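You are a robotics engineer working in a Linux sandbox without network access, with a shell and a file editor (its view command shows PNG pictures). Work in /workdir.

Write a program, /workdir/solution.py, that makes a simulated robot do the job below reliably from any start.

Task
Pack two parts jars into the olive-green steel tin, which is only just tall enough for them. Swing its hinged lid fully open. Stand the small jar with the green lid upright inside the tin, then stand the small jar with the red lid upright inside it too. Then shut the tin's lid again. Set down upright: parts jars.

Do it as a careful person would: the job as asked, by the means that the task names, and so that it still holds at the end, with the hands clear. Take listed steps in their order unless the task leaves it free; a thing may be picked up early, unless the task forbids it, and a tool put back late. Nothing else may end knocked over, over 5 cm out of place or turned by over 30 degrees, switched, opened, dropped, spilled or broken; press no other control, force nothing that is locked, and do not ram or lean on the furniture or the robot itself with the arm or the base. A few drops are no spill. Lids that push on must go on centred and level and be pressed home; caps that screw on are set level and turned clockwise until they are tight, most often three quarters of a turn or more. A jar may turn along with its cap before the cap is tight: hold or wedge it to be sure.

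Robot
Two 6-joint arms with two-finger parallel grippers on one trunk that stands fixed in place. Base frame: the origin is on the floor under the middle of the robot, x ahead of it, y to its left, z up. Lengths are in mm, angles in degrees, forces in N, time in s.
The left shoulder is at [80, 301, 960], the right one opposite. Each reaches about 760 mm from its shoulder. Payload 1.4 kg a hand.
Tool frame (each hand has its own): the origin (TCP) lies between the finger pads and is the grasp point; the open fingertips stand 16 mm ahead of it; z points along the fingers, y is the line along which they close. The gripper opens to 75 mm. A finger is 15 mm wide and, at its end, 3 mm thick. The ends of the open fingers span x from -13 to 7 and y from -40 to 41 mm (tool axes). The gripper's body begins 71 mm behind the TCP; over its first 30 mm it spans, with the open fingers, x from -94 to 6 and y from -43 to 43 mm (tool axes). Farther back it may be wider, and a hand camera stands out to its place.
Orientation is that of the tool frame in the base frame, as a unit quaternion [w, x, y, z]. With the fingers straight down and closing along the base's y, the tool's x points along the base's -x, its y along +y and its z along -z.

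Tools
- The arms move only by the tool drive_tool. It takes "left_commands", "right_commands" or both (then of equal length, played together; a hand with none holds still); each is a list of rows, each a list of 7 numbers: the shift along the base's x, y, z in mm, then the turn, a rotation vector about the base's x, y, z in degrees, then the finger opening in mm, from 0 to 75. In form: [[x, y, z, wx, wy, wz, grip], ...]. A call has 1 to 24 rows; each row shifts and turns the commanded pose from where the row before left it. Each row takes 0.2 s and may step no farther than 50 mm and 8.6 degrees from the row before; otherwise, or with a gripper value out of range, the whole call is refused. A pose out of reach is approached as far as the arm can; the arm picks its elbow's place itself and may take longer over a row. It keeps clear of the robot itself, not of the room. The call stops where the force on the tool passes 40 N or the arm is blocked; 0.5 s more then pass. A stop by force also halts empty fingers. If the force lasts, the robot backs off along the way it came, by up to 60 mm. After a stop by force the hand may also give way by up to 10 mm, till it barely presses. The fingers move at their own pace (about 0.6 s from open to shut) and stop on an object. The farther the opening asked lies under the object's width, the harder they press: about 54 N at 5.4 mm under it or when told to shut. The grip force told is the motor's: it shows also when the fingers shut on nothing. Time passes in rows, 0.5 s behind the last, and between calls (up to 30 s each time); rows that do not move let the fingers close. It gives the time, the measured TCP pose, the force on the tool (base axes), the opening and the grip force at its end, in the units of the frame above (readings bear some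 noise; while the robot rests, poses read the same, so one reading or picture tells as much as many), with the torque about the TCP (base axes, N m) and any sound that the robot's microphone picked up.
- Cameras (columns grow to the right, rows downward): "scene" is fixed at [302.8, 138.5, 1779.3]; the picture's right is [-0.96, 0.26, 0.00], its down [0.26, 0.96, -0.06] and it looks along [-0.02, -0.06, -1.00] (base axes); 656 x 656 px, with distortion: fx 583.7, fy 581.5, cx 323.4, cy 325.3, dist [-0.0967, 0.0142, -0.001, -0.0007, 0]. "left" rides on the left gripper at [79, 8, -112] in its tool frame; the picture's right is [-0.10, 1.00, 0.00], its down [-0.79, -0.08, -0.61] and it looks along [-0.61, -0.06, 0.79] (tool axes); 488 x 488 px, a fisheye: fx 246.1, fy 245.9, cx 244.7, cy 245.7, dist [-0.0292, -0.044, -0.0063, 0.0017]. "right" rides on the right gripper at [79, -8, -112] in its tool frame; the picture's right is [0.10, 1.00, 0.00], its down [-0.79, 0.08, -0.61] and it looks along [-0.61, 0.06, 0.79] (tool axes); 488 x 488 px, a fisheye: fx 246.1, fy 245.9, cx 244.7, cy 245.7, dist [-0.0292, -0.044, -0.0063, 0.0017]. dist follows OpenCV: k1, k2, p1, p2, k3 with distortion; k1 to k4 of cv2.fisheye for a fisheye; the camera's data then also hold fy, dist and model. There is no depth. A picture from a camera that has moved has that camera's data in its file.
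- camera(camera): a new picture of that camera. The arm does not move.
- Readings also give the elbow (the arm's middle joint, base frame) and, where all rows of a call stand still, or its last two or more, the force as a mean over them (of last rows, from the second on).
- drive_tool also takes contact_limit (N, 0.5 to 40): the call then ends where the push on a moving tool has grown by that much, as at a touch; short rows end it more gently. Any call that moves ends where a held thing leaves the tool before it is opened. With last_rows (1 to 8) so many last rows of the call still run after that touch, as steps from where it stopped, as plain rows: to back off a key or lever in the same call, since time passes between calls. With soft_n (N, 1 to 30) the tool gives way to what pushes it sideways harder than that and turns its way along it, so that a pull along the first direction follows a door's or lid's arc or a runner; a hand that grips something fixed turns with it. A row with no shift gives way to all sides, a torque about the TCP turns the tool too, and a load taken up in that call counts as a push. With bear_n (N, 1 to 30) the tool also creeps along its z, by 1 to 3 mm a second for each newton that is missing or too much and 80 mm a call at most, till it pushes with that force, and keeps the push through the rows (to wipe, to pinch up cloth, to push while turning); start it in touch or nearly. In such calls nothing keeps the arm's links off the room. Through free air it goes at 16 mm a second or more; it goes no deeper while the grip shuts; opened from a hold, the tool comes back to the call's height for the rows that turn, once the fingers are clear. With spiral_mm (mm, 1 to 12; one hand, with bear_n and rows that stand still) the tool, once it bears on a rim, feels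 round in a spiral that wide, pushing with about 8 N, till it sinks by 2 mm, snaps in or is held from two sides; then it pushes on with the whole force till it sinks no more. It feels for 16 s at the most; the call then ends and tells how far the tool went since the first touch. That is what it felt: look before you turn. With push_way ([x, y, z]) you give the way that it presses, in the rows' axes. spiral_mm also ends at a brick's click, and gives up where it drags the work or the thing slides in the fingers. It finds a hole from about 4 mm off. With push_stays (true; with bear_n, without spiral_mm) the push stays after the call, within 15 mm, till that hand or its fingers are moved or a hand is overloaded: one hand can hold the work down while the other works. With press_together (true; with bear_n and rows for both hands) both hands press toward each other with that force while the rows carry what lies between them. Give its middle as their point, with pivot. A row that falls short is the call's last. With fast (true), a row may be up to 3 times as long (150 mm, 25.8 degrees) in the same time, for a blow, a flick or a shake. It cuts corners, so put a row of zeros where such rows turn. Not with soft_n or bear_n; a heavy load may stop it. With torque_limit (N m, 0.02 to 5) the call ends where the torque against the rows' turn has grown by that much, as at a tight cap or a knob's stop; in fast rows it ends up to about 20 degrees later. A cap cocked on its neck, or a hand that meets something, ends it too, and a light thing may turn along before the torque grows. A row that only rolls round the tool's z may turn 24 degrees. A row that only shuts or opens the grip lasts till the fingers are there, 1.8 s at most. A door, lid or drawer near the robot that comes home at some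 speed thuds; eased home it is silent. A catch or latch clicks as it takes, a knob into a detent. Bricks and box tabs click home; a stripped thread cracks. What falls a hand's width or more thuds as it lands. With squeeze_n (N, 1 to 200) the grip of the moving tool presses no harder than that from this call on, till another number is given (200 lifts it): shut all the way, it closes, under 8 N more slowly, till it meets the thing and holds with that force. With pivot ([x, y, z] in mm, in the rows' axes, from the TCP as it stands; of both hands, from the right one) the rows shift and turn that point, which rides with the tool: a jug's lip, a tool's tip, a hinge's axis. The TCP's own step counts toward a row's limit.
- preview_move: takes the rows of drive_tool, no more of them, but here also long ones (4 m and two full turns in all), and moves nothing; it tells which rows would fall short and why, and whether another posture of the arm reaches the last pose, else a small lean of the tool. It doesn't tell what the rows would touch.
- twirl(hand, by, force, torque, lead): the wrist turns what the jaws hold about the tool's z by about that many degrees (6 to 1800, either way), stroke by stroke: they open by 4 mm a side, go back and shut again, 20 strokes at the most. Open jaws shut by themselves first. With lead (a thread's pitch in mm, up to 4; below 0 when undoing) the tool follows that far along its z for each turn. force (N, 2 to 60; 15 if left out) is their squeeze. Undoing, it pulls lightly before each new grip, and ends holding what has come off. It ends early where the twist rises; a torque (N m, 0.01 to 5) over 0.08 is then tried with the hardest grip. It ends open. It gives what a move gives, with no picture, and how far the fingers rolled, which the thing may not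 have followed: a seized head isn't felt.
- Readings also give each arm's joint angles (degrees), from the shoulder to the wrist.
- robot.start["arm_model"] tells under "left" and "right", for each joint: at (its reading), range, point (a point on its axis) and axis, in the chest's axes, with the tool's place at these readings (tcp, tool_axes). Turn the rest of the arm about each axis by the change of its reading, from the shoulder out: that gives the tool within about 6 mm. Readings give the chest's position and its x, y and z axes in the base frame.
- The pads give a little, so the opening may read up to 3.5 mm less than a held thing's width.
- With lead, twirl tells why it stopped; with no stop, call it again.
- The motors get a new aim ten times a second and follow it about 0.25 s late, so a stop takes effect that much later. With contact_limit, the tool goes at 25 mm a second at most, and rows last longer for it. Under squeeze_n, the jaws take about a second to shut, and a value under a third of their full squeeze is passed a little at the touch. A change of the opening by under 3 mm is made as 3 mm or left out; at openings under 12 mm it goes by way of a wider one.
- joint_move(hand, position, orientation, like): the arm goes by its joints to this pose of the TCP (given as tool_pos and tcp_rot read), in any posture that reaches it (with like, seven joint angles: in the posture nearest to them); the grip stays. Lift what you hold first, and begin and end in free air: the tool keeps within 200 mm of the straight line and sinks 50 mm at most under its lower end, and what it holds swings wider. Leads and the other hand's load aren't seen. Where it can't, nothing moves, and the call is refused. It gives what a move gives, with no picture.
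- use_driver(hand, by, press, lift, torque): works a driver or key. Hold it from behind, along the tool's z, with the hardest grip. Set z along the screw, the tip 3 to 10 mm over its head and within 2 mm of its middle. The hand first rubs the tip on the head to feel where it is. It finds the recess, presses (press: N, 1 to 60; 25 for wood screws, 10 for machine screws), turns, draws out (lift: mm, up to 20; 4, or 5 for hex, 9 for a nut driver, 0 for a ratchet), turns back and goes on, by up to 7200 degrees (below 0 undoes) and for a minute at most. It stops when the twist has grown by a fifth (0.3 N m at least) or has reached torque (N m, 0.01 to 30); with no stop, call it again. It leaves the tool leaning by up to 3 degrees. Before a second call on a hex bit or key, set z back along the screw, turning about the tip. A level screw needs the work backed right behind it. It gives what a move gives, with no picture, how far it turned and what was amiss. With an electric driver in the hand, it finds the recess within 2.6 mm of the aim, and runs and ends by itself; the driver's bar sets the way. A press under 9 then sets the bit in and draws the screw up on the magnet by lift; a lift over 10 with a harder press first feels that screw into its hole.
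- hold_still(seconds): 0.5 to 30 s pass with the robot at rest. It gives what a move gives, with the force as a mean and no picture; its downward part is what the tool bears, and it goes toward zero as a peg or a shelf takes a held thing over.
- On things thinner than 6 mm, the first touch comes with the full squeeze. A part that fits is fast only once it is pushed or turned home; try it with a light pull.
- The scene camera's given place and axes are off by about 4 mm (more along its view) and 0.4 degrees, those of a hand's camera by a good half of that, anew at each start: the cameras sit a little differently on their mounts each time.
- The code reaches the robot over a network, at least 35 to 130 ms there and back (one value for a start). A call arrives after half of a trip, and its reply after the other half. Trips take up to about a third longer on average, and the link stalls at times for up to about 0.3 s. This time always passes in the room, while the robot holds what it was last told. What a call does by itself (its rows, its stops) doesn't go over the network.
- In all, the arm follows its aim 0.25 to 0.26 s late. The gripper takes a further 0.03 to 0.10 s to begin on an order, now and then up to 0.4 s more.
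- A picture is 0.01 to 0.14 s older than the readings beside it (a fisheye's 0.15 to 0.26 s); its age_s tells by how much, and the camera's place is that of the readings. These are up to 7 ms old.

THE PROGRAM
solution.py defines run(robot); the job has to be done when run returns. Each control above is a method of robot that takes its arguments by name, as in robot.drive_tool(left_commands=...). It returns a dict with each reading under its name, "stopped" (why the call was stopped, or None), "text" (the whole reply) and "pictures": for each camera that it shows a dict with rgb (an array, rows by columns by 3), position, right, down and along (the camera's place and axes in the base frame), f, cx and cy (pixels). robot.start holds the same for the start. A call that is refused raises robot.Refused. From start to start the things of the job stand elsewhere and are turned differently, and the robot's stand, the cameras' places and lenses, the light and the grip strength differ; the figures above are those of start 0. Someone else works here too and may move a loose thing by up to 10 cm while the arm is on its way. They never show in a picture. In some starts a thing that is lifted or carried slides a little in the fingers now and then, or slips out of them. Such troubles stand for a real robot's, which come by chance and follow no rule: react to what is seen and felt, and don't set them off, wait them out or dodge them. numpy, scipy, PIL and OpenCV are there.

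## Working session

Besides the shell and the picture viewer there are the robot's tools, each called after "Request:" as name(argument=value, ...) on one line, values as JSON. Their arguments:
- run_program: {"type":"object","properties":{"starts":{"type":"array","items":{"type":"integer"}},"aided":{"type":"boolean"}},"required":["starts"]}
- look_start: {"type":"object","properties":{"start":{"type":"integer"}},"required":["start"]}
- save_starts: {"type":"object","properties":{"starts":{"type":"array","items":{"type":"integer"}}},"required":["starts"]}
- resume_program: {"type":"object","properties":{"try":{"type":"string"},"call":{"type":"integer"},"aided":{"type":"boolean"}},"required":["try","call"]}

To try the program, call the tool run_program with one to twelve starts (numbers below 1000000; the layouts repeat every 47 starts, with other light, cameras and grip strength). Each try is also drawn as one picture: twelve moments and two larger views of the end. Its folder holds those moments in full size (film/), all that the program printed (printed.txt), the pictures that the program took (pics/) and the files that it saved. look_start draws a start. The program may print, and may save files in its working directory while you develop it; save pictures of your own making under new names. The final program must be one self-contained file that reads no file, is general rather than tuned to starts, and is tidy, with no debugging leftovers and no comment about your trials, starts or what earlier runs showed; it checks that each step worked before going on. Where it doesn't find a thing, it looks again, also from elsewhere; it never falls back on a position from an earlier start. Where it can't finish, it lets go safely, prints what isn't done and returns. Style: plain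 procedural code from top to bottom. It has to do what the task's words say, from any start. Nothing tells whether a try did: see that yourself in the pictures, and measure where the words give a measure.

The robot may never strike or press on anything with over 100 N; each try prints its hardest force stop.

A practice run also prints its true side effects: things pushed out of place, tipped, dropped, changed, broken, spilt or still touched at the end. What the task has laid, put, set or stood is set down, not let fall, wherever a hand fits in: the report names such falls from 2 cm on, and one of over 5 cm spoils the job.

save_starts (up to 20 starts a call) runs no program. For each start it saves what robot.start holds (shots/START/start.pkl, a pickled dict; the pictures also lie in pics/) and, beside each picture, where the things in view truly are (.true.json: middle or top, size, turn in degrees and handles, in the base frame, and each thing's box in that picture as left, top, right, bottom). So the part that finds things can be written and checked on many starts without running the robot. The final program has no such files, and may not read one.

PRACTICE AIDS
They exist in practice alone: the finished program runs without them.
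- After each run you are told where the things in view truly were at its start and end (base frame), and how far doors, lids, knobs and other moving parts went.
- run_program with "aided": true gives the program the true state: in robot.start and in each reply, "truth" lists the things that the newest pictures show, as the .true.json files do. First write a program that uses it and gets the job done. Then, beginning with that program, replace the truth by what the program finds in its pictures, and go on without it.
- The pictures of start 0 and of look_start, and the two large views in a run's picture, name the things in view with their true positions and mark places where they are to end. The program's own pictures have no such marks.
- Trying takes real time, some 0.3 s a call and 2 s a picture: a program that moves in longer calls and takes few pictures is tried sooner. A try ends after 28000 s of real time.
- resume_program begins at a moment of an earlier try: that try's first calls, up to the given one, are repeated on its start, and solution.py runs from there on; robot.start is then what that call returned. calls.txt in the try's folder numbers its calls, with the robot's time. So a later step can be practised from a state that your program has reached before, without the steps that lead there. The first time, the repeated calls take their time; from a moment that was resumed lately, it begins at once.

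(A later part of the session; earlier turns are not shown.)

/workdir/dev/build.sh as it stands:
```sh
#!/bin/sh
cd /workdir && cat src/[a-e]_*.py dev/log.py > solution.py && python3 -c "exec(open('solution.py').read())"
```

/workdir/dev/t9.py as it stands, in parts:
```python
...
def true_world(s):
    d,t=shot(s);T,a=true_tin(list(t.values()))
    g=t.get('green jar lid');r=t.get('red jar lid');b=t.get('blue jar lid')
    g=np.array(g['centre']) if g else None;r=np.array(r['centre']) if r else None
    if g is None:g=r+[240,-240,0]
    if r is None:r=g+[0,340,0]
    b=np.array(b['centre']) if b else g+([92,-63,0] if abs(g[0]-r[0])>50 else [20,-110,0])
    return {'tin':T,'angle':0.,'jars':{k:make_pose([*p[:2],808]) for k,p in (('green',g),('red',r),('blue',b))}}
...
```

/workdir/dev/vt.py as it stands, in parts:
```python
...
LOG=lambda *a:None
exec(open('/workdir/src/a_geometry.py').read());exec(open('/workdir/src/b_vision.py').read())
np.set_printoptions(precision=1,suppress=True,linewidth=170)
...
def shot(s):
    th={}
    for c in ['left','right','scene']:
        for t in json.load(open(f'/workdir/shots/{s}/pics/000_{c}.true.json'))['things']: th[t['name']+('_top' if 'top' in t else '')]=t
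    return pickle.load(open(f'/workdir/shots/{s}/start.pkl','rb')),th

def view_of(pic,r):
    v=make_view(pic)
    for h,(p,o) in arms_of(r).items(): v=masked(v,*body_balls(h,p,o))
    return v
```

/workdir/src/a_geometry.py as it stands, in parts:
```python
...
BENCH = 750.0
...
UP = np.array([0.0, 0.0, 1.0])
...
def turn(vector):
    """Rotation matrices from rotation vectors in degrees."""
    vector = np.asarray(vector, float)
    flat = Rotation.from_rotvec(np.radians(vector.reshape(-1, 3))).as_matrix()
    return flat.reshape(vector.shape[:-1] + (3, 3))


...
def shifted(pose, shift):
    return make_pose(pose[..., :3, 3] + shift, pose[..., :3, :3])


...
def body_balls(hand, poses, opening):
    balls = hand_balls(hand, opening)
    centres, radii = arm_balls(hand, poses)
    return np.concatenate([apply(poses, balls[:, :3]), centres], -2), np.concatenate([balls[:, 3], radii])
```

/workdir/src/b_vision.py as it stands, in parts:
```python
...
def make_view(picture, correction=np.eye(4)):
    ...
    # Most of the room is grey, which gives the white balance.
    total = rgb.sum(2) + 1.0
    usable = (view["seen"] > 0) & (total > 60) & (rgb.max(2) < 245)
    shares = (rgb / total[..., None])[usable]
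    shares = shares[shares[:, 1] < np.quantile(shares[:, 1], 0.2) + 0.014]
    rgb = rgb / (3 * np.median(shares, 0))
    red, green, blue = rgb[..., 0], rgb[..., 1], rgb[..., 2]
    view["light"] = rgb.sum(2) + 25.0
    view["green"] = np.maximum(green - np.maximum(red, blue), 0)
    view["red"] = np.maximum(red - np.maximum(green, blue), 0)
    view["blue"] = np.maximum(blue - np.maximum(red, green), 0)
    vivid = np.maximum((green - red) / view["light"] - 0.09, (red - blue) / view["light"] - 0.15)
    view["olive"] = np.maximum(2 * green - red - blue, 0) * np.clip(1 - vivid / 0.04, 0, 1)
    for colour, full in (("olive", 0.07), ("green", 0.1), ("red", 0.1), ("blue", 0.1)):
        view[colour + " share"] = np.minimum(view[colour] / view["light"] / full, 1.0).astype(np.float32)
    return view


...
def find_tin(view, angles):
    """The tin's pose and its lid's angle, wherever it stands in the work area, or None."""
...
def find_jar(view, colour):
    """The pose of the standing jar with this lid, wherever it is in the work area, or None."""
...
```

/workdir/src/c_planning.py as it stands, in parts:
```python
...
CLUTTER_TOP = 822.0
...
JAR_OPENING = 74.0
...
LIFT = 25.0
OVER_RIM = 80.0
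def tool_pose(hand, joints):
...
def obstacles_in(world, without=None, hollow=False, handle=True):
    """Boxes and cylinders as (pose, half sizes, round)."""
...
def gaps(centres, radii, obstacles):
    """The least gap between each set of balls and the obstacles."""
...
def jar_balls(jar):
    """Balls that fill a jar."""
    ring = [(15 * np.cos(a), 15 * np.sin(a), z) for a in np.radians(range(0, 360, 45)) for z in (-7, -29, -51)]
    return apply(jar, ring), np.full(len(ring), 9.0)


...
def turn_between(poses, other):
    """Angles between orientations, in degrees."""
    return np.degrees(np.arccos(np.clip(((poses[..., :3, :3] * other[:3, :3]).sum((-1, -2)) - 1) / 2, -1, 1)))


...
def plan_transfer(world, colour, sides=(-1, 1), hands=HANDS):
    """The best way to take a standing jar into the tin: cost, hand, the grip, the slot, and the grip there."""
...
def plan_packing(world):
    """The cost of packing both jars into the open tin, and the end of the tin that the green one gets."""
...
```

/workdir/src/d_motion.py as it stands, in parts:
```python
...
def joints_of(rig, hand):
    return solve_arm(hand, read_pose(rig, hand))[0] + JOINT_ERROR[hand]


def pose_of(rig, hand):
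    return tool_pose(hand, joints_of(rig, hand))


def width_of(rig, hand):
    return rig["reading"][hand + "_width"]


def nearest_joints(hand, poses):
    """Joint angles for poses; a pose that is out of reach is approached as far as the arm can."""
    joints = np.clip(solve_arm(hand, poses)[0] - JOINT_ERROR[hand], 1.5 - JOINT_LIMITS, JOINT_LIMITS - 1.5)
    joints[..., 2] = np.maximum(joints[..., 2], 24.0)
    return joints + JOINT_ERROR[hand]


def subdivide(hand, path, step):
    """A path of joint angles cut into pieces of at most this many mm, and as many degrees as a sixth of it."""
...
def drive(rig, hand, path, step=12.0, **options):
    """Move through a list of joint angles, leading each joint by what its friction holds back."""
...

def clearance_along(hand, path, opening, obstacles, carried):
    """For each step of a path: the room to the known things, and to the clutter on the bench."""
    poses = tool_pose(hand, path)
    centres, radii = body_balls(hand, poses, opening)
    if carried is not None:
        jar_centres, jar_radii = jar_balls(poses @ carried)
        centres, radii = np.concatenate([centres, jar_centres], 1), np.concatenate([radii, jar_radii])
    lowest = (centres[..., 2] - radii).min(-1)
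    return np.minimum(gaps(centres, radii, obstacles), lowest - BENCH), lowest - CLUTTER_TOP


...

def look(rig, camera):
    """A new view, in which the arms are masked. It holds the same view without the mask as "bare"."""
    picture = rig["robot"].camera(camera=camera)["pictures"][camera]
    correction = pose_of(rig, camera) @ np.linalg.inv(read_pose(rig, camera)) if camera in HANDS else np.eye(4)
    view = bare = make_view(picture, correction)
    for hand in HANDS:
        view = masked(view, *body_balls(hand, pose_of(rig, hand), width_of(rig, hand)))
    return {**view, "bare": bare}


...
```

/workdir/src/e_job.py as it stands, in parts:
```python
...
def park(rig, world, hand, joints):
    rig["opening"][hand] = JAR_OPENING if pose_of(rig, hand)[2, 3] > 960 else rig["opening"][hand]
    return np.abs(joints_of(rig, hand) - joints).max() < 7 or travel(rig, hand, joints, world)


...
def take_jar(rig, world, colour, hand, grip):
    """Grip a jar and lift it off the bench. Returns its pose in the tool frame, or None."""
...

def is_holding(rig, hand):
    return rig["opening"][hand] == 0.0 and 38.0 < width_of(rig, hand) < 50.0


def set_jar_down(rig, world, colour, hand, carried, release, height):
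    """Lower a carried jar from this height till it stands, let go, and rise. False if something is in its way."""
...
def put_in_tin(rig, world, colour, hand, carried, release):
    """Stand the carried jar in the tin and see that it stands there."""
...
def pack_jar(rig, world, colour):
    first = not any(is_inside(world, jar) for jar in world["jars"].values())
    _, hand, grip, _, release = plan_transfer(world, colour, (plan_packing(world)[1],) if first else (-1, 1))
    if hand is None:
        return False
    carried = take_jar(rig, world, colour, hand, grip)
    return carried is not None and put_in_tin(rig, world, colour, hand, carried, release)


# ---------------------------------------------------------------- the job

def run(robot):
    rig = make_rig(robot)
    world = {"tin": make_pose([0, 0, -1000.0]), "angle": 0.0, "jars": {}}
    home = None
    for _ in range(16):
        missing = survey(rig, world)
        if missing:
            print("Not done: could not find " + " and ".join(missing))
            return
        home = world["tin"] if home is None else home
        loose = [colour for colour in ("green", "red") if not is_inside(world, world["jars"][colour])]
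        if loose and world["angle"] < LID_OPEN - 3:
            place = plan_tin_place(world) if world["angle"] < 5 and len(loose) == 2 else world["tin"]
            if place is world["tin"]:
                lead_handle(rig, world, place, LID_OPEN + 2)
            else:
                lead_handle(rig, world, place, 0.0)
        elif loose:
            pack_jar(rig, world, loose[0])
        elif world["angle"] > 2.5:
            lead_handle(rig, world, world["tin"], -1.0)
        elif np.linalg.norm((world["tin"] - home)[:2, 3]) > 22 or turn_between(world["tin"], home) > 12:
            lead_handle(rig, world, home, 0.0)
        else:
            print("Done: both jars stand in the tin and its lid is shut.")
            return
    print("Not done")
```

```bash
cd /workdir && head -75 runs/008_start33/log.txt | cut -c1-220
```

```text
   0.0 travel left 0.50 [ 260.4 440.3 1017.1]
   3.2 travel right 0.76 [ 260.4 -440.3 1017.1]
   7.6 SNAP 1 scene call 3
   7.6 TRUTH lid=-0.0 red=[243.0, 196.0, 802.0] yaw -45.0
   7.6 survey () ([385. 73.2] 4.01 0.71) {green:[488.9 -40.5 808. ] red:[247.5 198.9 808. ] blue:[ 581.3 -103.3 808. ]}
   7.6 tin place 0.70
   7.6 travel left 0.86 [379.5 42.8 899.8]
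  14.0 SNAP 2 left call 5
  14.0 TRUTH lid=-0.0 steel=[380.0, 71.0, 781.0] yaw 4.0 green=[483.0, -45.0, 802.0] yaw -45.0 red=[243.0, 196.0, 802.0] yaw -45.0
  14.0 locate_tin 1.00 0.93 [-5.7 -2.9 1.9] [-0.1 0.1 2.4] 0.09
  14.0 calibrate left [-0. 0.2 -0. -0.4 0.1 2.2]
  16.6 SNAP 3 left call 8
  16.6 TRUTH lid=-0.0 steel=[380.0, 71.0, 781.0] yaw 4.0 green=[483.0, -45.0, 802.0] yaw -45.0 red=[243.0, 196.0, 802.0] yaw -45.0
  16.6 locate_tin 0.97 0.82 [-0.1 -0.1 0.5] [0.1 0.2 0.2] 0.21
  21.8 pinch True 5.80 [-1. 0. -1.4]
  29.4 led True 5.80 [-2. -0.4 -1.8]
  33.1 SNAP 4 left call 16
  33.1 TRUTH lid=100.0 red=[243.0, 196.0, 802.0] yaw -45.0 steel=[380.0, 72.0, 781.0] yaw 4.0
  33.1 locate_tin 0.96 0.89 [-11.8 5.3 -5.2] [ 1.5 2.1 -1.3] 100.84
  33.1 travel left 0.52 [ 260.4 440.3 1017.1]
  38.0 SNAP 5 scene call 18
  38.0 TRUTH lid=100.0 red=[243.0, 196.0, 802.0] yaw -45.0
  38.0 survey () ([384.7 74.3] 3.89 100.46) {green:[488.9 -40.5 808. ] red:[247.7 198.9 808. ] blue:[ 581.3 -103.3 808. ]}
  38.0 travel right 0.99 [470.9 -30.1 860.7]
  45.7 SNAP 6 right call 21
  45.7 TRUTH lid=100.0 green=[483.0, -45.0, 802.0] yaw -45.0 steel=[380.0, 72.0, 781.0] yaw 4.0
  45.7 locate_jar green 1.00 1.00 [ 0.3 -7.6 -4.2] [-0.3 0.5 -0. ]
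  47.4 SNAP 7 right call 23
  47.4 TRUTH lid=100.0 green=[483.0, -45.0, 802.0] yaw -45.0 steel=[380.0, 72.0, 781.0] yaw 4.0
  47.4 locate_jar green 1.00 1.00 [ 1.1 -1.4 -0.4] [-0.4 0.6 0. ]
  51.3 grip True 43.50 50.10 [ 0.5 0.4 -0.3]
  52.9 travel right 7.11 [343.5 63.5 880. ]
  56.4 SNAP 8 right call 29
  56.4 TRUTH lid=100.0 green=[337.0, 66.0, 886.0] yaw -12.0 tilt 1 steel=[380.0, 72.0, 781.0] yaw 4.0 red=[243.0, 196.0, 802.0] yaw -45.0
  56.4 locate_jar green 0.97 1.00 [-1.3 2.8 1.5] [-1.4 1.3 -0. ]
  56.4 locate_tin 1.00 0.57 [ 1. -1. -0.4] [-1.2 1. 4.9] 100.86
  56.4 calibrate right [-0.1 -0. 0. -0.4 -0.5 4.3]
  62.1 lowered True 43.50 [-1.8 -0.4 -2.1] (-1.00 0.90 3.90)
  67.2 SNAP 9 right call 37
  67.2 TRUTH lid=100.0 green=[339.0, 68.0, 804.0] yaw -8.0 steel=[380.0, 72.0, 781.0] yaw 4.0 red=[243.0, 196.0, 802.0] yaw -45.0
  67.2 locate_jar green 1.00 1.00 [-1. -2.8 2.3] [ 0.1 -0.2 0. ]
  67.2 travel right 1.15 [ 260.4 -440.3 1017.1]
  72.8 SNAP 10 scene call 39
  72.8 TRUTH lid=100.0 red=[243.0, 196.0, 802.0] yaw -45.0
  72.8 survey () ([384.6 74.3] 3.88 100.49) {red:[247.7 199. 808. ] blue:[ 581.3 -103.3 808. ] green:[343.9 68.6 810.2]}
  72.8 travel left 2.48 [244.4 189.9 863.4]
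  77.0 SNAP 11 left call 41
  77.0 TRUTH lid=100.0 red=[243.0, 196.0, 802.0] yaw -45.0 green=[339.0, 68.0, 804.0] yaw -8.0 steel=[380.0, 72.0, 781.0] yaw 4.0
  77.0 locate_jar red 1.00 1.00 [-4.2 -0.1 1.4] [-0.3 0.1 -0. ]
  79.4 SNAP 12 left call 44
  79.4 TRUTH lid=100.0 red=[243.0, 196.0, 802.0] yaw -45.0 green=[339.0, 68.0, 804.0] yaw -8.0 steel=[380.0, 72.0, 781.0] yaw 4.0
  79.4 locate_jar red 1.00 1.00 [ 0.1 0.2 -0.7] [-0.3 0.5 0. ]
  83.3 grip True 43.80 50.10 [-1.1 0.6 -0.3]
  84.9 travel left inf [419.4 79.2 880.7]
  84.9 travel left 2.48 [ 260.4 440.3 1017.1]
  89.2 SNAP 13 scene call 50
  89.2 TRUTH lid=100.0 red=[259.0, 439.0, 1022.0] yaw -79.0 tilt 6
  89.2 travel left 0.26 [ 163.4 521.8 1017.1]
  89.2 HEARD heard: thud
  91.9 travel right 0.26 [ 163.4 -521.8 1017.1]
  94.2 SNAP 14 scene call 53
  94.2 TRUTH lid=100.0 red=[198.0, 407.0, 772.0] yaw -64.0 tilt 89
  94.2 travel left 0.62 [323.3 229.4 952.3]
  98.4 SNAP 15 left call 55
  98.4 TRUTH lid=100.0 green=[339.0, 68.0, 804.0] yaw -8.0 steel=[380.0, 72.0, 781.0] yaw 4.0 red=[198.0, 407.0, 772.0] yaw -64.0 tilt 89
  98.4 travel left 0.42 [ 260.4 440.3 1017.1]
 101.5 travel right 0.62 [ 323.3 -229.4 952.3]
 105.5 SNAP 16 right call 58
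 105.5 TRUTH lid=100.0 red=[198.0, 407.0, 772.0] yaw -64.0 tilt 89 green=[339.0, 68.0, 804.0] yaw -8.0
 105.5 survey () ([384.6 74.3] 3.88 100.49) {blue:[ 581.3 -103.3 808. ] red:[403.9 497.3 808. ] green:[344. 68.6 810.2]}
 105.5 travel left 0.45 [396.8 516.8 860.7]
 110.5 SNAP 17 left call 60
 110.5 TRUTH lid=100.0
 110.5 locate_jar red 0.38 1.00 [16.8 6.3 -9.3] [ 0.4 0.1 -0. ]
 112.2 travel left 0.42 [ 260.4 440.3 1017.1]
```

```bash
cd /workdir && python3 - <<'EOF'
s=open('src/a_geometry.py').read()
s=s.replace('''    vector = np.asarray(vector, float)
    flat = Rotation.from_rotvec(np.radians(vector.reshape(-1, 3))).as_matrix()
    return flat.reshape(vector.shape[:-1] + (3, 3))
''','''    vector = np.radians(np.asarray(vector, float))
    angle = np.linalg.norm(vector, axis=-1)[..., None, None]
    cross = np.cross(np.eye(3), vector[..., None, :]) / (angle + 1e-12)
    return np.eye(3) + np.sin(angle) * cross + (1 - np.cos(angle)) * cross @ cross
''')
open('src/a_geometry.py','w').write(s)

s=open('src/b_vision.py').read()
s=s.replace('''    view["green"] = np.maximum(green - np.maximum(red, blue), 0)
    view["red"] = np.maximum(red - np.maximum(green, blue), 0)
''','''    view["green"] = np.maximum(np.minimum(green - red - 1.5 * np.maximum(red - blue, 0), 2 * (green - blue)), 0)
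    view["red"] = np.maximum(red - np.maximum(green, blue) - np.maximum(green - blue, 0), 0)
''').replace('("green", 0.1)','("green", 0.15)')
open('src/b_vision.py','w').write(s)

s=open('src/d_motion.py').read()
i=s.index('def clearance_along');j=s.index('def look(')
s=s[:i]+'''def clearance_at(hand, joints, opening, obstacles, carried):
    """For each set of joint angles: the room to the known things, and the height over the clutter on the bench."""
    poses = tool_pose(hand, joints)
    centres, radii = body_balls(hand, poses, opening)
    if carried is not None:
        jar_centres, jar_radii = jar_balls(poses @ carried)
        centres, radii = np.concatenate([centres, jar_centres], -2), np.concatenate([radii, jar_radii])
    lowest = (centres[..., 2] - radii).min(-1)
    return np.minimum(gaps(centres, radii, obstacles), lowest - BENCH), lowest - CLUTTER_TOP


def plan_travel(hand, start, goal, opening, obstacles, carried):
    """A clear way between two sets of joint angles, or None. Three via points are bred over some rounds."""
    random = np.random.default_rng(0)
    for spread in (1.0, 1.6, 2.2):
        mean = np.array([[0.05, 0, 0, 50], [0.5, 0, 0, 70], [0.95, 0, 0, 50]]) * [1, 1, 1, spread]
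        scatter = np.tile([0.1, 35, 35, 45], (3, 1)) * spread
        kept = np.array([mean, mean * [1, 0, 0, 0]])
        for _ in range(int(4 * spread)):
            genes = np.concatenate([kept, random.normal(mean, scatter, (30, 3, 4))])
            vias = start + genes[..., :1].clip(0, 1) * (goal - start)
            vias = nearest_joints(hand, shifted(tool_pose(hand, vias), genes[..., 1:]))
            paths = np.concatenate([np.tile(start, (len(vias), 1, 1)), vias, np.tile(goal, (len(vias), 1, 1))], 1)
            steps = np.diff(paths, axis=1)
            samples = paths[:, :-1, None] + steps[:, :, None] * np.arange(0.0625, 1, 0.125)[:, None]
            room, headroom = clearance_at(hand, samples, opening, obstacles, carried)
            badness = 0.05 + np.maximum(1 - room / 40, 0) ** 2 + 30 * np.maximum(1 - room / 14, 0) ** 2
            badness += 0.5 * np.clip(1 - headroom / 25, 0, 1.5) ** 2
            order = np.argsort((badness.mean(-1) * np.linalg.norm(steps * [7, 7, 5, 4, 3, 1.5], axis=-1)).sum(-1))
            kept = genes[order[:6]]
            mean, scatter = kept.mean(0), 0.6 * kept.std(0) + 0.4 * scatter
            if room[order[0]].min() > 30 and headroom[order[0]].min() > 15:
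                break
        path = paths[order[0]]
        room = clearance_at(hand, subdivide(hand, path, 8.0), opening, obstacles, carried)[0]
        LOG('travel', hand, spread, room[0], room.min(), room[-1], tool_pose(hand, path)[1:, :3, 3].round())
        if room.min() > min(room[0] - 3, room[-1] - 3, 8.0):
            return path
    return None


def travel(rig, hand, goal, world, carried=None):
    """Go to joint angles by a clear way. carried is a held jar's pose in the tool frame."""
    opening = max(width_of(rig, hand), rig["opening"][hand])
    path = plan_travel(hand, joints_of(rig, hand), goal, opening, obstacles_in(world), carried)
    return path is not None and drive(rig, hand, path[1:], 30.0)


'''+s[j:]
open('src/d_motion.py','w').write(s)

s=open('src/e_job.py').read()
s=s.replace('''    rig["opening"][hand] = JAR_OPENING if pose_of(rig, hand)[2, 3] > 960 else rig["opening"][hand]
    return np.abs(joints_of(rig, hand) - joints).max() < 7 or travel(rig, hand, joints, world)
''','''    if is_holding(rig, hand):
        return False
    return np.abs(joints_of(rig, hand) - joints).max() < 8 or travel(rig, hand, joints, world)
''')
s=s.replace('''def is_holding(rig, hand):
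    return rig["opening"][hand] == 0.0 and 38.0 < width_of(rig, hand) < 50.0


''','')
s=s.replace('''    carried = take_jar(rig, world, colour, hand, grip)
    return carried is not None and put_in_tin(rig, world, colour, hand, carried, release)
''','''    carried = take_jar(rig, world, colour, hand, grip)
    if carried is None:
        return False
    origin = shifted(pose_of(rig, hand), -LIFT * UP)
    packed = put_in_tin(rig, world, colour, hand, carried, release)
    if is_holding(rig, hand) and travel(rig, hand, nearest_joints(hand, shifted(origin, LIFT * UP)), world, carried):
        set_jar_down(rig, world, colour, hand, carried, origin, 30.0)
    return packed
''')
s=s.replace("for _ in range(16):","for _ in range(10):")
open('src/e_job.py','w').write(s)
s=open('src/d_motion.py').read()
s=s.replace('''def nearest_joints''','''def is_holding(rig, hand):
    return rig["opening"][hand] == 0.0 and 38.0 < width_of(rig, hand) < 50.0


def nearest_joints''')
open('src/d_motion.py','w').write(s)
EOF
dev/build.sh; cat > dev/t18.py <<'EOF'
exec(open('dev/t9.py').read().split("if __name__")[0]);exec(open('src/d_motion.py').read())
print(np.abs(turn([10,20,-30])-Rotation.from_rotvec(np.radians([10,20,-30])).as_matrix()).max())
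def LOG(*a): print('   ',a[1],a[2],np.array(a[3:6]),a[6][:3,2])
for s in map(int,sys.argv[1:]):
    w=true_world(s);side=plan_packing(w)[1];w['angle']=100.;print(s)
    for c in ('green','red'):
        cost,h,g,slot,rel=plan_transfer(w,c,(side,) if c=='green' else (-1,1))
        if not h: break
        carried=np.linalg.inv(g)@w['jars'].pop(c);t0=time.time()
        p=plan_travel(h,nearest_joints(h,shifted(g,LIFT*UP)),nearest_joints(h,shifted(rel,OVER_RIM*UP)),46,obstacles_in(w),carried)
        print('    ',p is not None,round(time.time()-t0,1))
        w['jars'][c]=w['tin']@slot
EOF
python3 dev/t18.py 33 0 15 16 21 32 36 39 28 | paste - - - - - | sed 's/  */ /g'; python3 - <<'EOF'
import os;os.chdir('/workdir')
exec(open('dev/t9.py').read().split("if __name__")[0])
bad=0
for s in range(40):
    d,t=shot(s);w=true_world(s);v=view_of(d['pictures']['scene'],d);o=[]
    f=find_tin(v,(0.,))
    if f is None or np.linalg.norm(f[0]-w['tin'])>18 or turn_between(f[0],w['tin'])>3:o.append(('tin',f is None))
    for c in ('green','red','blue'):
        j=find_jar(v,c)
        if j is None or np.linalg.norm(j-w['jars'][c])>18:o.append((c,'none' if j is None else 'WRONG'))
    if o:print(s,o)
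EOF
```

```text
8.361089598452054e-13	33	 right 1.0 [23. 18. 18.] [899. 953. 944.]	 True 0.1	 left 1.0 [23. 18. 18.] [ 959. 1080. 989.]
 True 0.1	0	 right 1.0 [13.8 3.2 18. ] [906. 987. 989.]	 right 1.6 [13.8 13.8 18. ] [ 994. 1032. 1116.]	 True 0.3
 left 1.0 [23. 18. 18.] [934. 965. 982.]	 True 0.1	15	 left 1.0 [23. 18. 18.] [889. 939. 929.]	 True 0.1
 left 1.0 [14.1 14.1 18. ] [961. 979. 998.]	 True 0.1	16	 right 1.0 [10.9 10.9 18. ] [ 895. 1041. 984.]	 True 0.1
 left 1.0 [23. 18. 18.] [925. 999. 986.]	 True 0.1	21	 right 1.0 [18.6 9.6 18. ] [ 912. 1001. 979.]	 True 0.1
 left 1.0 [23. 18. 18.] [903. 943. 974.]	 True 0.1	32	 right 1.0 [23. 18. 18.] [912. 953. 968.]	 True 0.1
 left 1.0 [ 8.5 8.5 18. ] [ 897. 1005. 1048.]	 True 0.1	36	 left 1.0 [23. 18. 18.] [900. 942. 915.]	 True 0.1
 left 1.0 [19.6 15.2 18. ] [881. 943. 964.]	 True 0.1	39	 right 1.0 [23. 18. 18.] [905. 934. 963.]	 True 0.1
 right 1.0 [23. 18. 18.] [ 861. 1004. 1009.]	 True 0.1	28	 right 1.0 [23. 18. 18.] [ 984. 1030. 972.]	 True 0.1
 left 1.0 [23. 18. 18.] [907. 941. 983.]	 True 0.1			
0 [('blue', 'none')]
3 [('tin', True), ('green', 'none')]
4 [('tin', True)]
5 [('blue', 'none')]
8 [('red', 'none')]
13 [('red', 'none'), ('blue', 'none')]
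15 [('blue', 'none')]
16 [('red', 'none')]
21 [('red', 'none')]
23 [('blue', 'none')]
26 [('tin', True)]
29 [('tin', True)]
30 [('tin', True), ('green', 'none'), ('red', 'none'), ('blue', 'none')]
32 [('red', 'none')]
33 [('tin', True), ('green', 'none'), ('red', 'none')]
36 [('red', 'none')]
38 [('tin', True), ('red', 'none')]
```

```bash
cd /workdir && python3 - <<'EOF'
s=open('src/d_motion.py').read()
s=s.replace("badness = 0.05 + np.maximum(1 - room / 40, 0) ** 2","badness = 0.12 + np.maximum(1 - room / 40, 0) ** 2")
open('src/d_motion.py','w').write(s)
EOF
dev/build.sh
cat > dev/rep.sh <<'EOF'
#!/bin/sh
# rep.sh DIR : compact log
grep -v -e 'travel' -e SNAP $1/log.txt | sed 's/ yaw -45.0//g; s/\.0\([],]\)/\1/g' | cut -c1-${2:-170}
EOF
chmod +x dev/rep.sh
```

```text
(no output)
```

Request:
run_program(starts=[33,3,4,8,9,10], aided=true)

```text
start 33: the program ran to its end; ended at 135 s after 77 calls; force stops 0; side effects: none; picture: runs/009_start33/film.png
truly, at the start (base frame, mm): battery tin lid middle [381.0, 65.0, 814.0], turned to -0.0 degrees (shut 0.0, open 100.0); M5 parts jar middle [483.0, -45.0, 777.0], turned -45.0 degrees; M3 parts jar middle [243.0, 196.0, 777.0], turned -45.0 degrees; red jar lid middle [243.0, 196.0, 802.0], turned -45.0 degrees; steel battery tin middle [380.0, 71.0, 781.0], turned 4.0 degrees; green jar lid middle [483.0, -45.0, 802.0], turned -45.0 degrees; radio throttle stick middle [501.0, 297.0, 811.0], turned to -25.0 degrees (shut -25.0, open 25.0); parts dish middle [412.0, 344.0, 762.0], turned -45.0 degrees; radio yaw gimbal middle [509.0, 305.0, 788.0], turned to 0.0 degrees (shut -25.0, open 25.0); circuit board middle [350.0, 392.0, 756.0], turned -53.0 degrees; radio power button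 middle [539.0, 270.0, 792.0], slid to -0.0 (shut 0.0, open 2.0); radio pitch stick middle [574.0, 240.0, 814.0], turned to -0.0 degrees (shut -25.0, open 25.0); radio controller middle [543.0, 275.0, 774.0], turned -45.0 degrees; radio roll gimbal middle [574.0, 240.0, 788.0], turned to 0.0 degrees (shut -25.0, open 25.0); circuit board middle [297.0, 445.0, 756.0], turned -39.0 degrees; blue jar lid middle [575.0, -108.0, 802.0], turned -45.0 degrees
truly, at the end (base frame, mm): battery tin lid middle [379.0, 69.0, 814.0], turned to -0.0 degrees (shut 0.0, open 100.0); circuit board middle [297.0, 445.0, 756.0], turned -39.0 degrees; circuit board middle [350.0, 392.0, 756.0], turned -53.0 degrees; solder wire tube middle [384.0, 537.0, 757.0], turned 25.0 degrees; parts dish middle [412.0, 344.0, 762.0], turned -45.0 degrees; nail brush middle [449.0, 499.0, 767.0], turned 35.0 degrees; radio throttle stick middle [501.0, 297.0, 811.0], turned to -25.0 degrees (shut -25.0, open 25.0); insulating tape middle [502.0, 431.0, 759.0], turned -45.0 degrees; radio arm switch middle [524.0, 337.0, 803.0], turned to -20.0 degrees (shut -20.0, open 20.0); soldering iron cord middle [143.0, 647.0, 756.0]; radio yaw gimbal middle [509.0, 305.0, 788.0], turned to 0.0 degrees (shut -25.0, open 25.0); brass wool middle [442.0, 633.0, 769.0], slid to -0.0 (shut 0.0, open 7.0); brass wool tip cleaner middle [442.0, 633.0, 761.0], turned -45.0 degrees; radio power button middle [539.0, 270.0, 792.0], slid to -0.0 (shut 0.0, open 2.0); radio controller middle [543.0, 275.0, 774.0], turned -45.0 degrees; radio pitch stick middle [574.0, 240.0, 814.0], turned to -0.0 degrees (shut -25.0, open 25.0)
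truly, parts that move: battery tin lid turns from 0 (shut) to 100 (open) degrees: -0 at the start, -0 to 100 on the way, -0 at the end; radio throttle stick turns from -25 (shut) to 25 (open) degrees: -25 at the start, -25 to -25 on the way, -25 at the end; radio yaw gimbal turns from -25 (shut) to 25 (open) degrees: 0 at the start, 0 to 0 on the way, 0 at the end; radio power button slides from 0 (shut) to 2 (open) mm: -0 at the start, -0 to -0 on the way, -0 at the end; radio pitch stick turns from -25 (shut) to 25 (open) degrees: -0 at the start, -0 to -0 on the way, -0 at the end; radio roll gimbal turns from -25 (shut) to 25 (open) degrees: 0 at the start, 0 to 0 on the way, 0 at the end; brass wool slides from 0 (shut) to 7 (open) mm: -0 at the start, -0 to -0 on the way, -0 at the end; radio arm switch turns from -20 (shut) to 20 (open) degrees: -20 at the start, -20 to -20 on the way, -20 at the end
Done: both jars stand in the tin and its lid is shut.

start 3: the program ran to its end; ended at 165 s after 94 calls; force stops 0; side effects: none; picture: runs/009_start3/film.png
truly, at the start (base frame, mm): battery tin lid middle [451.0, -29.0, 814.0], turned to -0.0 degrees (shut 0.0, open 100.0); M5 parts jar middle [621.0, -100.0, 777.0], turned -45.0 degrees; M3 parts jar middle [380.0, 140.0, 777.0], turned -45.0 degrees; red jar lid middle [380.0, 140.0, 802.0], turned -45.0 degrees; steel battery tin middle [447.0, -25.0, 781.0], turned 51.0 degrees; parts dish middle [447.0, 309.0, 762.0], turned -45.0 degrees; circuit board middle [385.0, 357.0, 756.0], turned -53.0 degrees; radio yaw gimbal middle [544.0, 270.0, 788.0], turned to 0.0 degrees (shut -25.0, open 25.0); radio pitch stick middle [609.0, 205.0, 814.0], turned to -0.0 degrees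 (shut -25.0, open 25.0); circuit board middle [332.0, 410.0, 756.0], turned -39.0 degrees; radio controller middle [579.0, 240.0, 774.0], turned -45.0 degrees; green jar lid middle [621.0, -100.0, 802.0], turned -45.0 degrees; radio roll gimbal middle [609.0, 205.0, 788.0], turned to 0.0 degrees (shut -25.0, open 25.0); insulating tape middle [537.0, 396.0, 759.0], turned -45.0 degrees; battery checker middle [647.0, 82.0, 766.0], turned 45.0 degrees; nail brush middle [484.0, 463.0, 767.0], turned 35.0 degrees
truly, at the end (base frame, mm): battery tin lid middle [450.0, -28.0, 814.0], turned to -0.0 degrees (shut 0.0, open 100.0); steel battery tin top [446.0, -24.0, 752.0], turned 51.0 degrees; circuit board middle [332.0, 410.0, 756.0], turned -39.0 degrees; soldering iron middle [348.0, 589.0, 790.0], turned 45.0 degrees; circuit board middle [385.0, 357.0, 756.0], turned -53.0 degrees; solder wire tube middle [419.0, 501.0, 757.0], turned 25.0 degrees; iron stand middle [339.0, 580.0, 775.0], turned -45.0 degrees; soldering iron cord middle [178.0, 612.0, 756.0]; nail brush middle [484.0, 463.0, 767.0], turned 35.0 degrees; parts dish middle [447.0, 309.0, 762.0], turned -45.0 degrees; brass wool middle [477.0, 598.0, 769.0], slid to -0.0 (shut 0.0, open 7.0); brass wool tip cleaner middle [477.0, 598.0, 761.0], turned -45.0 degrees; insulating tape middle [537.0, 396.0, 759.0], turned -45.0 degrees; radio throttle stick middle [536.0, 262.0, 811.0], turned to -25.0 degrees (shut -25.0, open 25.0); radio yaw gimbal middle [544.0, 270.0, 788.0], turned to 0.0 degrees (shut -25.0, open 25.0); soldering station middle [339.0, 764.0, 785.0], turned -45.0 degrees
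truly, parts that move: battery tin lid turns from 0 (shut) to 100 (open) degrees: -0 at the start, -0 to 100 on the way, -0 at the end; radio yaw gimbal turns from -25 (shut) to 25 (open) degrees: 0 at the start, 0 to 0 on the way, 0 at the end; radio pitch stick turns from -25 (shut) to 25 (open) degrees: -0 at the start, -0 to -0 on the way, -0 at the end; radio roll gimbal turns from -25 (shut) to 25 (open) degrees: 0 at the start, 0 to 0 on the way, 0 at the end; brass wool slides from 0 (shut) to 7 (open) mm: -0 at the start, -0 to -0 on the way, -0 at the end; radio throttle stick turns from -25 (shut) to 25 (open) degrees: -25 at the start, -25 to -25 on the way, -25 at the end; radio power button slides from 0 (shut) to 2 (open) mm: -0 at the start, -0 to -0 on the way, -0 at the end; soldering temperature dial turns from -125 (shut) to 125 (open) degrees: -125 at the start, -125 to -125 on the way, -125 at the end
Done: both jars stand in the tin and its lid is shut.

start 4: the program ran to its end; ended at 194 s after 108 calls; force stops 0; side effects: none; picture: runs/009_start4/film.png
truly, at the start (base frame, mm): battery tin lid middle [496.0, -16.0, 814.0], turned to -0.0 degrees (shut 0.0, open 100.0); M5 parts jar middle [559.0, -191.0, 777.0], turned -45.0 degrees; M3 parts jar middle [319.0, 49.0, 777.0], turned -45.0 degrees; red jar lid middle [319.0, 49.0, 802.0], turned -45.0 degrees; steel battery tin middle [499.0, -11.0, 781.0], turned -39.0 degrees; green jar lid middle [559.0, -191.0, 802.0], turned -45.0 degrees; parts dish middle [377.0, 309.0, 762.0], turned -45.0 degrees; radio yaw gimbal middle [474.0, 270.0, 788.0], turned to 0.0 degrees (shut -25.0, open 25.0); radio power button middle [503.0, 235.0, 792.0], slid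 to -0.0 (shut 0.0, open 2.0); radio pitch stick middle [539.0, 205.0, 814.0], turned to -0.0 degrees (shut -25.0, open 25.0); radio controller middle [508.0, 240.0, 774.0], turned -45.0 degrees; circuit board middle [315.0, 357.0, 756.0], turned -53.0 degrees; radio roll gimbal middle [539.0, 205.0, 788.0], turned to 0.0 degrees (shut -25.0, open 25.0); battery checker middle [576.0, 82.0, 766.0], turned 45.0 degrees; circuit board middle [261.0, 410.0, 756.0], turned -39.0 degrees; blue jar lid middle [651.0, -255.0, 802.0], turned -45.0 degrees
truly, at the end (base frame, mm): battery tin lid middle [508.0, -22.0, 814.0], turned to -0.0 degrees (shut 0.0, open 100.0); steel battery tin top [511.0, -17.0, 752.0], turned -32.0 degrees; circuit board middle [261.0, 410.0, 756.0], turned -39.0 degrees; soldering iron middle [277.0, 588.0, 790.0], turned 45.0 degrees; solder wire tube middle [349.0, 501.0, 757.0], turned 25.0 degrees; circuit board middle [315.0, 357.0, 756.0], turned -53.0 degrees; nail brush middle [413.0, 463.0, 767.0], turned 35.0 degrees; iron stand middle [268.0, 580.0, 775.0], turned -45.0 degrees; parts dish middle [377.0, 309.0, 762.0], turned -45.0 degrees; brass wool middle [406.0, 598.0, 769.0], slid to -0.0 (shut 0.0, open 7.0); insulating tape middle [467.0, 396.0, 759.0], turned -45.0 degrees; brass wool tip cleaner middle [406.0, 598.0, 761.0], turned -45.0 degrees; soldering iron cord middle [107.0, 612.0, 756.0]; radio yaw gimbal middle [474.0, 270.0, 788.0], turned to 0.0 degrees (shut -25.0, open 25.0); radio power button middle [503.0, 235.0, 792.0], slid to -0.0 (shut 0.0, open 2.0); soldering station middle [268.0, 764.0, 785.0], turned -45.0 degrees
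truly, parts that move: battery tin lid turns from 0 (shut) to 100 (open) degrees: -0 at the start, -0 to 99.7 on the way, -0 at the end; radio yaw gimbal turns from -25 (shut) to 25 (open) degrees: 0 at the start, 0 to 0 on the way, 0 at the end; radio power button slides from 0 (shut) to 2 (open) mm: -0 at the start, -0 to -0 on the way, -0 at the end; radio pitch stick turns from -25 (shut) to 25 (open) degrees: -0 at the start, -0 to -0 on the way, -0 at the end; radio roll gimbal turns from -25 (shut) to 25 (open) degrees: 0 at the start, 0 to 0 on the way, 0 at the end; brass wool slides from 0 (shut) to 7 (open) mm: -0 at the start, -0 to -0 on the way, -0 at the end; soldering temperature dial turns from -125 (shut) to 125 (open) degrees: -125 at the start, -125 to -125 on the way, -125 at the end; radio beeper switch turns from -20 (shut) to 20 (open) degrees: -20 at the start, -20 to -20 on the way, -20 at the end
Done: both jars stand in the tin and its lid is shut.

start 8: the program ran to its end; ended at 215 s after 120 calls; force stops 0; side effects: none; picture: runs/009_start8/film.png
truly, at the start (base frame, mm): battery tin lid middle [508.0, -40.0, 814.0], turned to -0.0 degrees (shut 0.0, open 100.0); M5 parts jar middle [556.0, -188.0, 777.0], turned -45.0 degrees; M3 parts jar middle [315.0, 52.0, 777.0], turned -45.0 degrees; red jar lid middle [315.0, 52.0, 802.0], turned -45.0 degrees; radio throttle stick middle [465.0, 262.0, 811.0], turned to -25.0 degrees (shut -25.0, open 25.0); green jar lid middle [556.0, -188.0, 802.0], turned -45.0 degrees; parts dish middle [377.0, 309.0, 762.0], turned -45.0 degrees; steel battery tin middle [503.0, -42.0, 781.0], turned 106.0 degrees; radio yaw gimbal middle [474.0, 270.0, 788.0],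 turned to 0.0 degrees (shut -25.0, open 25.0); radio power button middle [503.0, 235.0, 792.0], slid to -0.0 (shut 0.0, open 2.0); radio pitch stick middle [539.0, 205.0, 814.0], turned to -0.0 degrees (shut -25.0, open 25.0); circuit board middle [315.0, 357.0, 756.0], turned -53.0 degrees; radio controller middle [508.0, 240.0, 774.0], turned -45.0 degrees; radio roll gimbal middle [539.0, 205.0, 788.0], turned to 0.0 degrees (shut -25.0, open 25.0); circuit board middle [261.0, 410.0, 756.0], turned -39.0 degrees; battery checker middle [576.0, 82.0, 766.0], turned 45.0 degrees
truly, at the end (base frame, mm): battery tin lid middle [496.0, -43.0, 814.0], turned to -0.0 degrees (shut 0.0, open 100.0); M5 parts jar middle [506.0, -84.0, 779.0], turned 44.0 degrees; steel battery tin top [490.0, -44.0, 752.0], turned 105.0 degrees; M3 parts jar middle [488.0, -8.0, 779.0], turned -7.0 degrees; circuit board middle [261.0, 410.0, 756.0], turned -39.0 degrees; soldering iron middle [277.0, 588.0, 790.0], turned 45.0 degrees; solder wire tube middle [349.0, 501.0, 757.0], turned 25.0 degrees; circuit board middle [315.0, 357.0, 756.0], turned -53.0 degrees; iron stand middle [268.0, 580.0, 775.0], turned -45.0 degrees; nail brush middle [413.0, 463.0, 767.0], turned 35.0 degrees; parts dish middle [377.0, 309.0, 762.0], turned -45.0 degrees; brass wool middle [406.0, 598.0, 769.0], slid to -0.0 (shut 0.0, open 7.0); insulating tape middle [467.0, 396.0, 759.0], turned -45.0 degrees; brass wool tip cleaner middle [406.0, 598.0, 761.0], turned -45.0 degrees; radio throttle stick middle [465.0, 262.0, 811.0], turned to -25.0 degrees (shut -25.0, open 25.0); soldering iron cord middle [107.0, 612.0, 756.0]
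truly, parts that move: battery tin lid turns from 0 (shut) to 100 (open) degrees: -0 at the start, -0 to 100 on the way, -0 at the end; radio throttle stick turns from -25 (shut) to 25 (open) degrees: -25 at the start, -25 to -25 on the way, -25 at the end; radio yaw gimbal turns from -25 (shut) to 25 (open) degrees: 0 at the start, 0 to 0 on the way, 0 at the end; radio power button slides from 0 (shut) to 2 (open) mm: -0 at the start, -0 to -0 on the way, -0 at the end; radio pitch stick turns from -25 (shut) to 25 (open) degrees: -0 at the start, -0 to -0 on the way, -0 at the end; radio roll gimbal turns from -25 (shut) to 25 (open) degrees: 0 at the start, 0 to 0 on the way, 0 at the end; brass wool slides from 0 (shut) to 7 (open) mm: -0 at the start, -0 to -0 on the way, -0 at the end; soldering station switch turns from -20 (shut) to 20 (open) degrees: -20 at the start, -20 to -20 on the way, -20 at the end
Done: both jars stand in the tin and its lid is shut.

start 9: the program ran to its end; ended at 203 s after 111 calls; force stops 0; side effects: none; picture: runs/009_start9/film.png
truly, at the start (base frame, mm): battery tin lid middle [489.0, 37.0, 814.0], turned to -0.0 degrees (shut 0.0, open 100.0); M5 parts jar middle [589.0, -61.0, 777.0], turned -45.0 degrees; M3 parts jar middle [349.0, 179.0, 777.0], turned -45.0 degrees; red jar lid middle [349.0, 179.0, 802.0], turned -45.0 degrees; radio throttle stick middle [501.0, 297.0, 811.0], turned to -25.0 degrees (shut -25.0, open 25.0); parts dish middle [412.0, 345.0, 762.0], turned -45.0 degrees; radio yaw gimbal middle [509.0, 306.0, 788.0], turned to 0.0 degrees (shut -25.0, open 25.0); circuit board middle [350.0, 393.0, 756.0], turned -53.0 degrees; radio arm switch middle [523.0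, 337.0, 803.0], turned to -20.0 degrees (shut -20.0, open 20.0); radio power button middle [539.0, 270.0, 792.0], slid to -0.0 (shut 0.0, open 2.0); radio pitch stick middle [574.0, 241.0, 814.0], turned to -0.0 degrees (shut -25.0, open 25.0); radio controller middle [543.0, 275.0, 774.0], turned -45.0 degrees; radio roll gimbal middle [574.0, 241.0, 788.0], turned to 0.0 degrees (shut -25.0, open 25.0); circuit board middle [297.0, 446.0, 756.0], turned -39.0 degrees; steel battery tin middle [484.0, 38.0, 781.0], turned 73.0 degrees; radio beeper switch middle [606.0, 255.0, 803.0], turned to -20.0 degrees (shut -20.0, open 20.0)
truly, at the end (base frame, mm): battery tin lid middle [486.0, 38.0, 814.0], turned to -0.0 degrees (shut 0.0, open 100.0); steel battery tin top [480.0, 40.0, 752.0], turned 72.0 degrees; circuit board middle [297.0, 446.0, 756.0], turned -39.0 degrees; circuit board middle [350.0, 393.0, 756.0], turned -53.0 degrees; parts dish middle [412.0, 345.0, 762.0], turned -45.0 degrees; nail brush middle [449.0, 499.0, 767.0], turned 35.0 degrees; radio throttle stick middle [501.0, 297.0, 811.0], turned to -25.0 degrees (shut -25.0, open 25.0); insulating tape middle [502.0, 432.0, 759.0], turned -45.0 degrees; radio arm switch middle [523.0, 337.0, 803.0], turned to -20.0 degrees (shut -20.0, open 20.0); radio yaw gimbal middle [509.0, 306.0, 788.0], turned to 0.0 degrees (shut -25.0, open 25.0); radio power button middle [539.0, 270.0, 792.0], slid to -0.0 (shut 0.0, open 2.0); radio controller middle [543.0, 275.0, 774.0], turned -45.0 degrees; radio pitch stick middle [574.0, 241.0, 814.0], turned to -0.0 degrees (shut -25.0, open 25.0); broken propeller piece middle [594.0, 446.0, 753.0], turned -15.0 degrees; radio roll gimbal middle [574.0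, 241.0, 788.0], turned to 0.0 degrees (shut -25.0, open 25.0)
truly, parts that move: battery tin lid turns from 0 (shut) to 100 (open) degrees: -0 at the start, -0 to 100 on the way, -0 at the end; radio throttle stick turns from -25 (shut) to 25 (open) degrees: -25 at the start, -25 to -25 on the way, -25 at the end; radio yaw gimbal turns from -25 (shut) to 25 (open) degrees: 0 at the start, 0 to 0 on the way, 0 at the end; radio arm switch turns from -20 (shut) to 20 (open) degrees: -20 at the start, -20 to -20 on the way, -20 at the end; radio power button slides from 0 (shut) to 2 (open) mm: -0 at the start, -0 to -0 on the way, -0 at the end; radio pitch stick turns from -25 (shut) to 25 (open) degrees: -0 at the start, -0 to -0 on the way, -0 at the end; radio roll gimbal turns from -25 (shut) to 25 (open) degrees: 0 at the start, 0 to 0 on the way, 0 at the end; radio beeper switch turns from -20 (shut) to 20 (open) degrees: -20 at the start, -20 to -20 on the way, -20 at the end
Done: both jars stand in the tin and its lid is shut.

start 10: the program ran to its end; ended at 158 s after 89 calls; force stops 0; side effects: none; picture: runs/009_start10/film.png
truly, at the start (base frame, mm): battery tin lid middle [497.0, 5.0, 814.0], turned to -0.0 degrees (shut 0.0, open 100.0); M5 parts jar middle [682.0, -39.0, 777.0], turned -45.0 degrees; M3 parts jar middle [442.0, 202.0, 777.0], turned -45.0 degrees; red jar lid middle [442.0, 202.0, 802.0], turned -45.0 degrees; circuit board middle [421.0, 392.0, 756.0], turned -53.0 degrees; steel battery tin middle [501.0, 10.0, 781.0], turned -37.0 degrees; parts dish middle [483.0, 344.0, 762.0], turned -45.0 degrees; radio throttle stick middle [571.0, 297.0, 811.0], turned to -25.0 degrees (shut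 -25.0, open 25.0); circuit board middle [368.0, 445.0, 756.0], turned -39.0 degrees; radio yaw gimbal middle [580.0, 305.0, 788.0], turned to 0.0 degrees (shut -25.0, open 25.0); radio power button middle [610.0, 270.0, 792.0], slid to -0.0 (shut 0.0, open 2.0); radio controller middle [614.0, 275.0, 774.0], turned -45.0 degrees; radio pitch stick middle [645.0, 240.0, 814.0], turned to -0.0 degrees (shut -25.0, open 25.0); radio roll gimbal middle [645.0, 240.0, 788.0], turned to 0.0 degrees (shut -25.0, open 25.0)
truly, at the end (base frame, mm): battery tin lid middle [505.0, 4.0, 814.0], turned to -0.0 degrees (shut 0.0, open 100.0); steel battery tin top [508.0, 9.0, 752.0], turned -35.0 degrees; circuit board middle [368.0, 445.0, 756.0], turned -39.0 degrees; circuit board middle [421.0, 392.0, 756.0], turned -53.0 degrees; soldering iron middle [384.0, 624.0, 790.0], turned 45.0 degrees; solder wire tube middle [455.0, 537.0, 757.0], turned 25.0 degrees; iron stand middle [375.0, 615.0, 775.0], turned -45.0 degrees; soldering iron cord middle [214.0, 647.0, 756.0]; parts dish middle [483.0, 344.0, 762.0], turned -45.0 degrees; nail brush middle [520.0, 499.0, 767.0], turned 35.0 degrees; radio throttle stick middle [571.0, 297.0, 811.0], turned to -25.0 degrees (shut -25.0, open 25.0); insulating tape middle [573.0, 431.0, 759.0], turned -45.0 degrees; brass wool middle [513.0, 633.0, 769.0], slid to -0.0 (shut 0.0, open 7.0); radio yaw gimbal middle [580.0, 305.0, 788.0], turned to 0.0 degrees (shut -25.0, open 25.0); brass wool tip cleaner middle [513.0, 633.0, 761.0], turned -45.0 degrees; soldering temperature dial middle [342.0, 798.0, 828.0], turned to -125.0 degrees (shut -125.0, open 125.0)
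truly, parts that move: battery tin lid turns from 0 (shut) to 100 (open) degrees: -0 at the start, -0 to 100 on the way, -0 at the end; radio throttle stick turns from -25 (shut) to 25 (open) degrees: -25 at the start, -25 to -25 on the way, -25 at the end; radio yaw gimbal turns from -25 (shut) to 25 (open) degrees: 0 at the start, 0 to 0 on the way, 0 at the end; radio power button slides from 0 (shut) to 2 (open) mm: -0 at the start, -0 to -0 on the way, -0 at the end; radio pitch stick turns from -25 (shut) to 25 (open) degrees: -0 at the start, -0 to -0 on the way, -0 at the end; radio roll gimbal turns from -25 (shut) to 25 (open) degrees: 0 at the start, 0 to 0 on the way, 0 at the end; soldering station switch turns from -20 (shut) to 20 (open) degrees: -20 at the start, -20 to -20 on the way, -20 at the end; brass wool slides from 0 (shut) to 7 (open) mm: -0 at the start, -0 to -0 on the way, -0 at the end
Done: both jars stand in the tin and its lid is shut.
```

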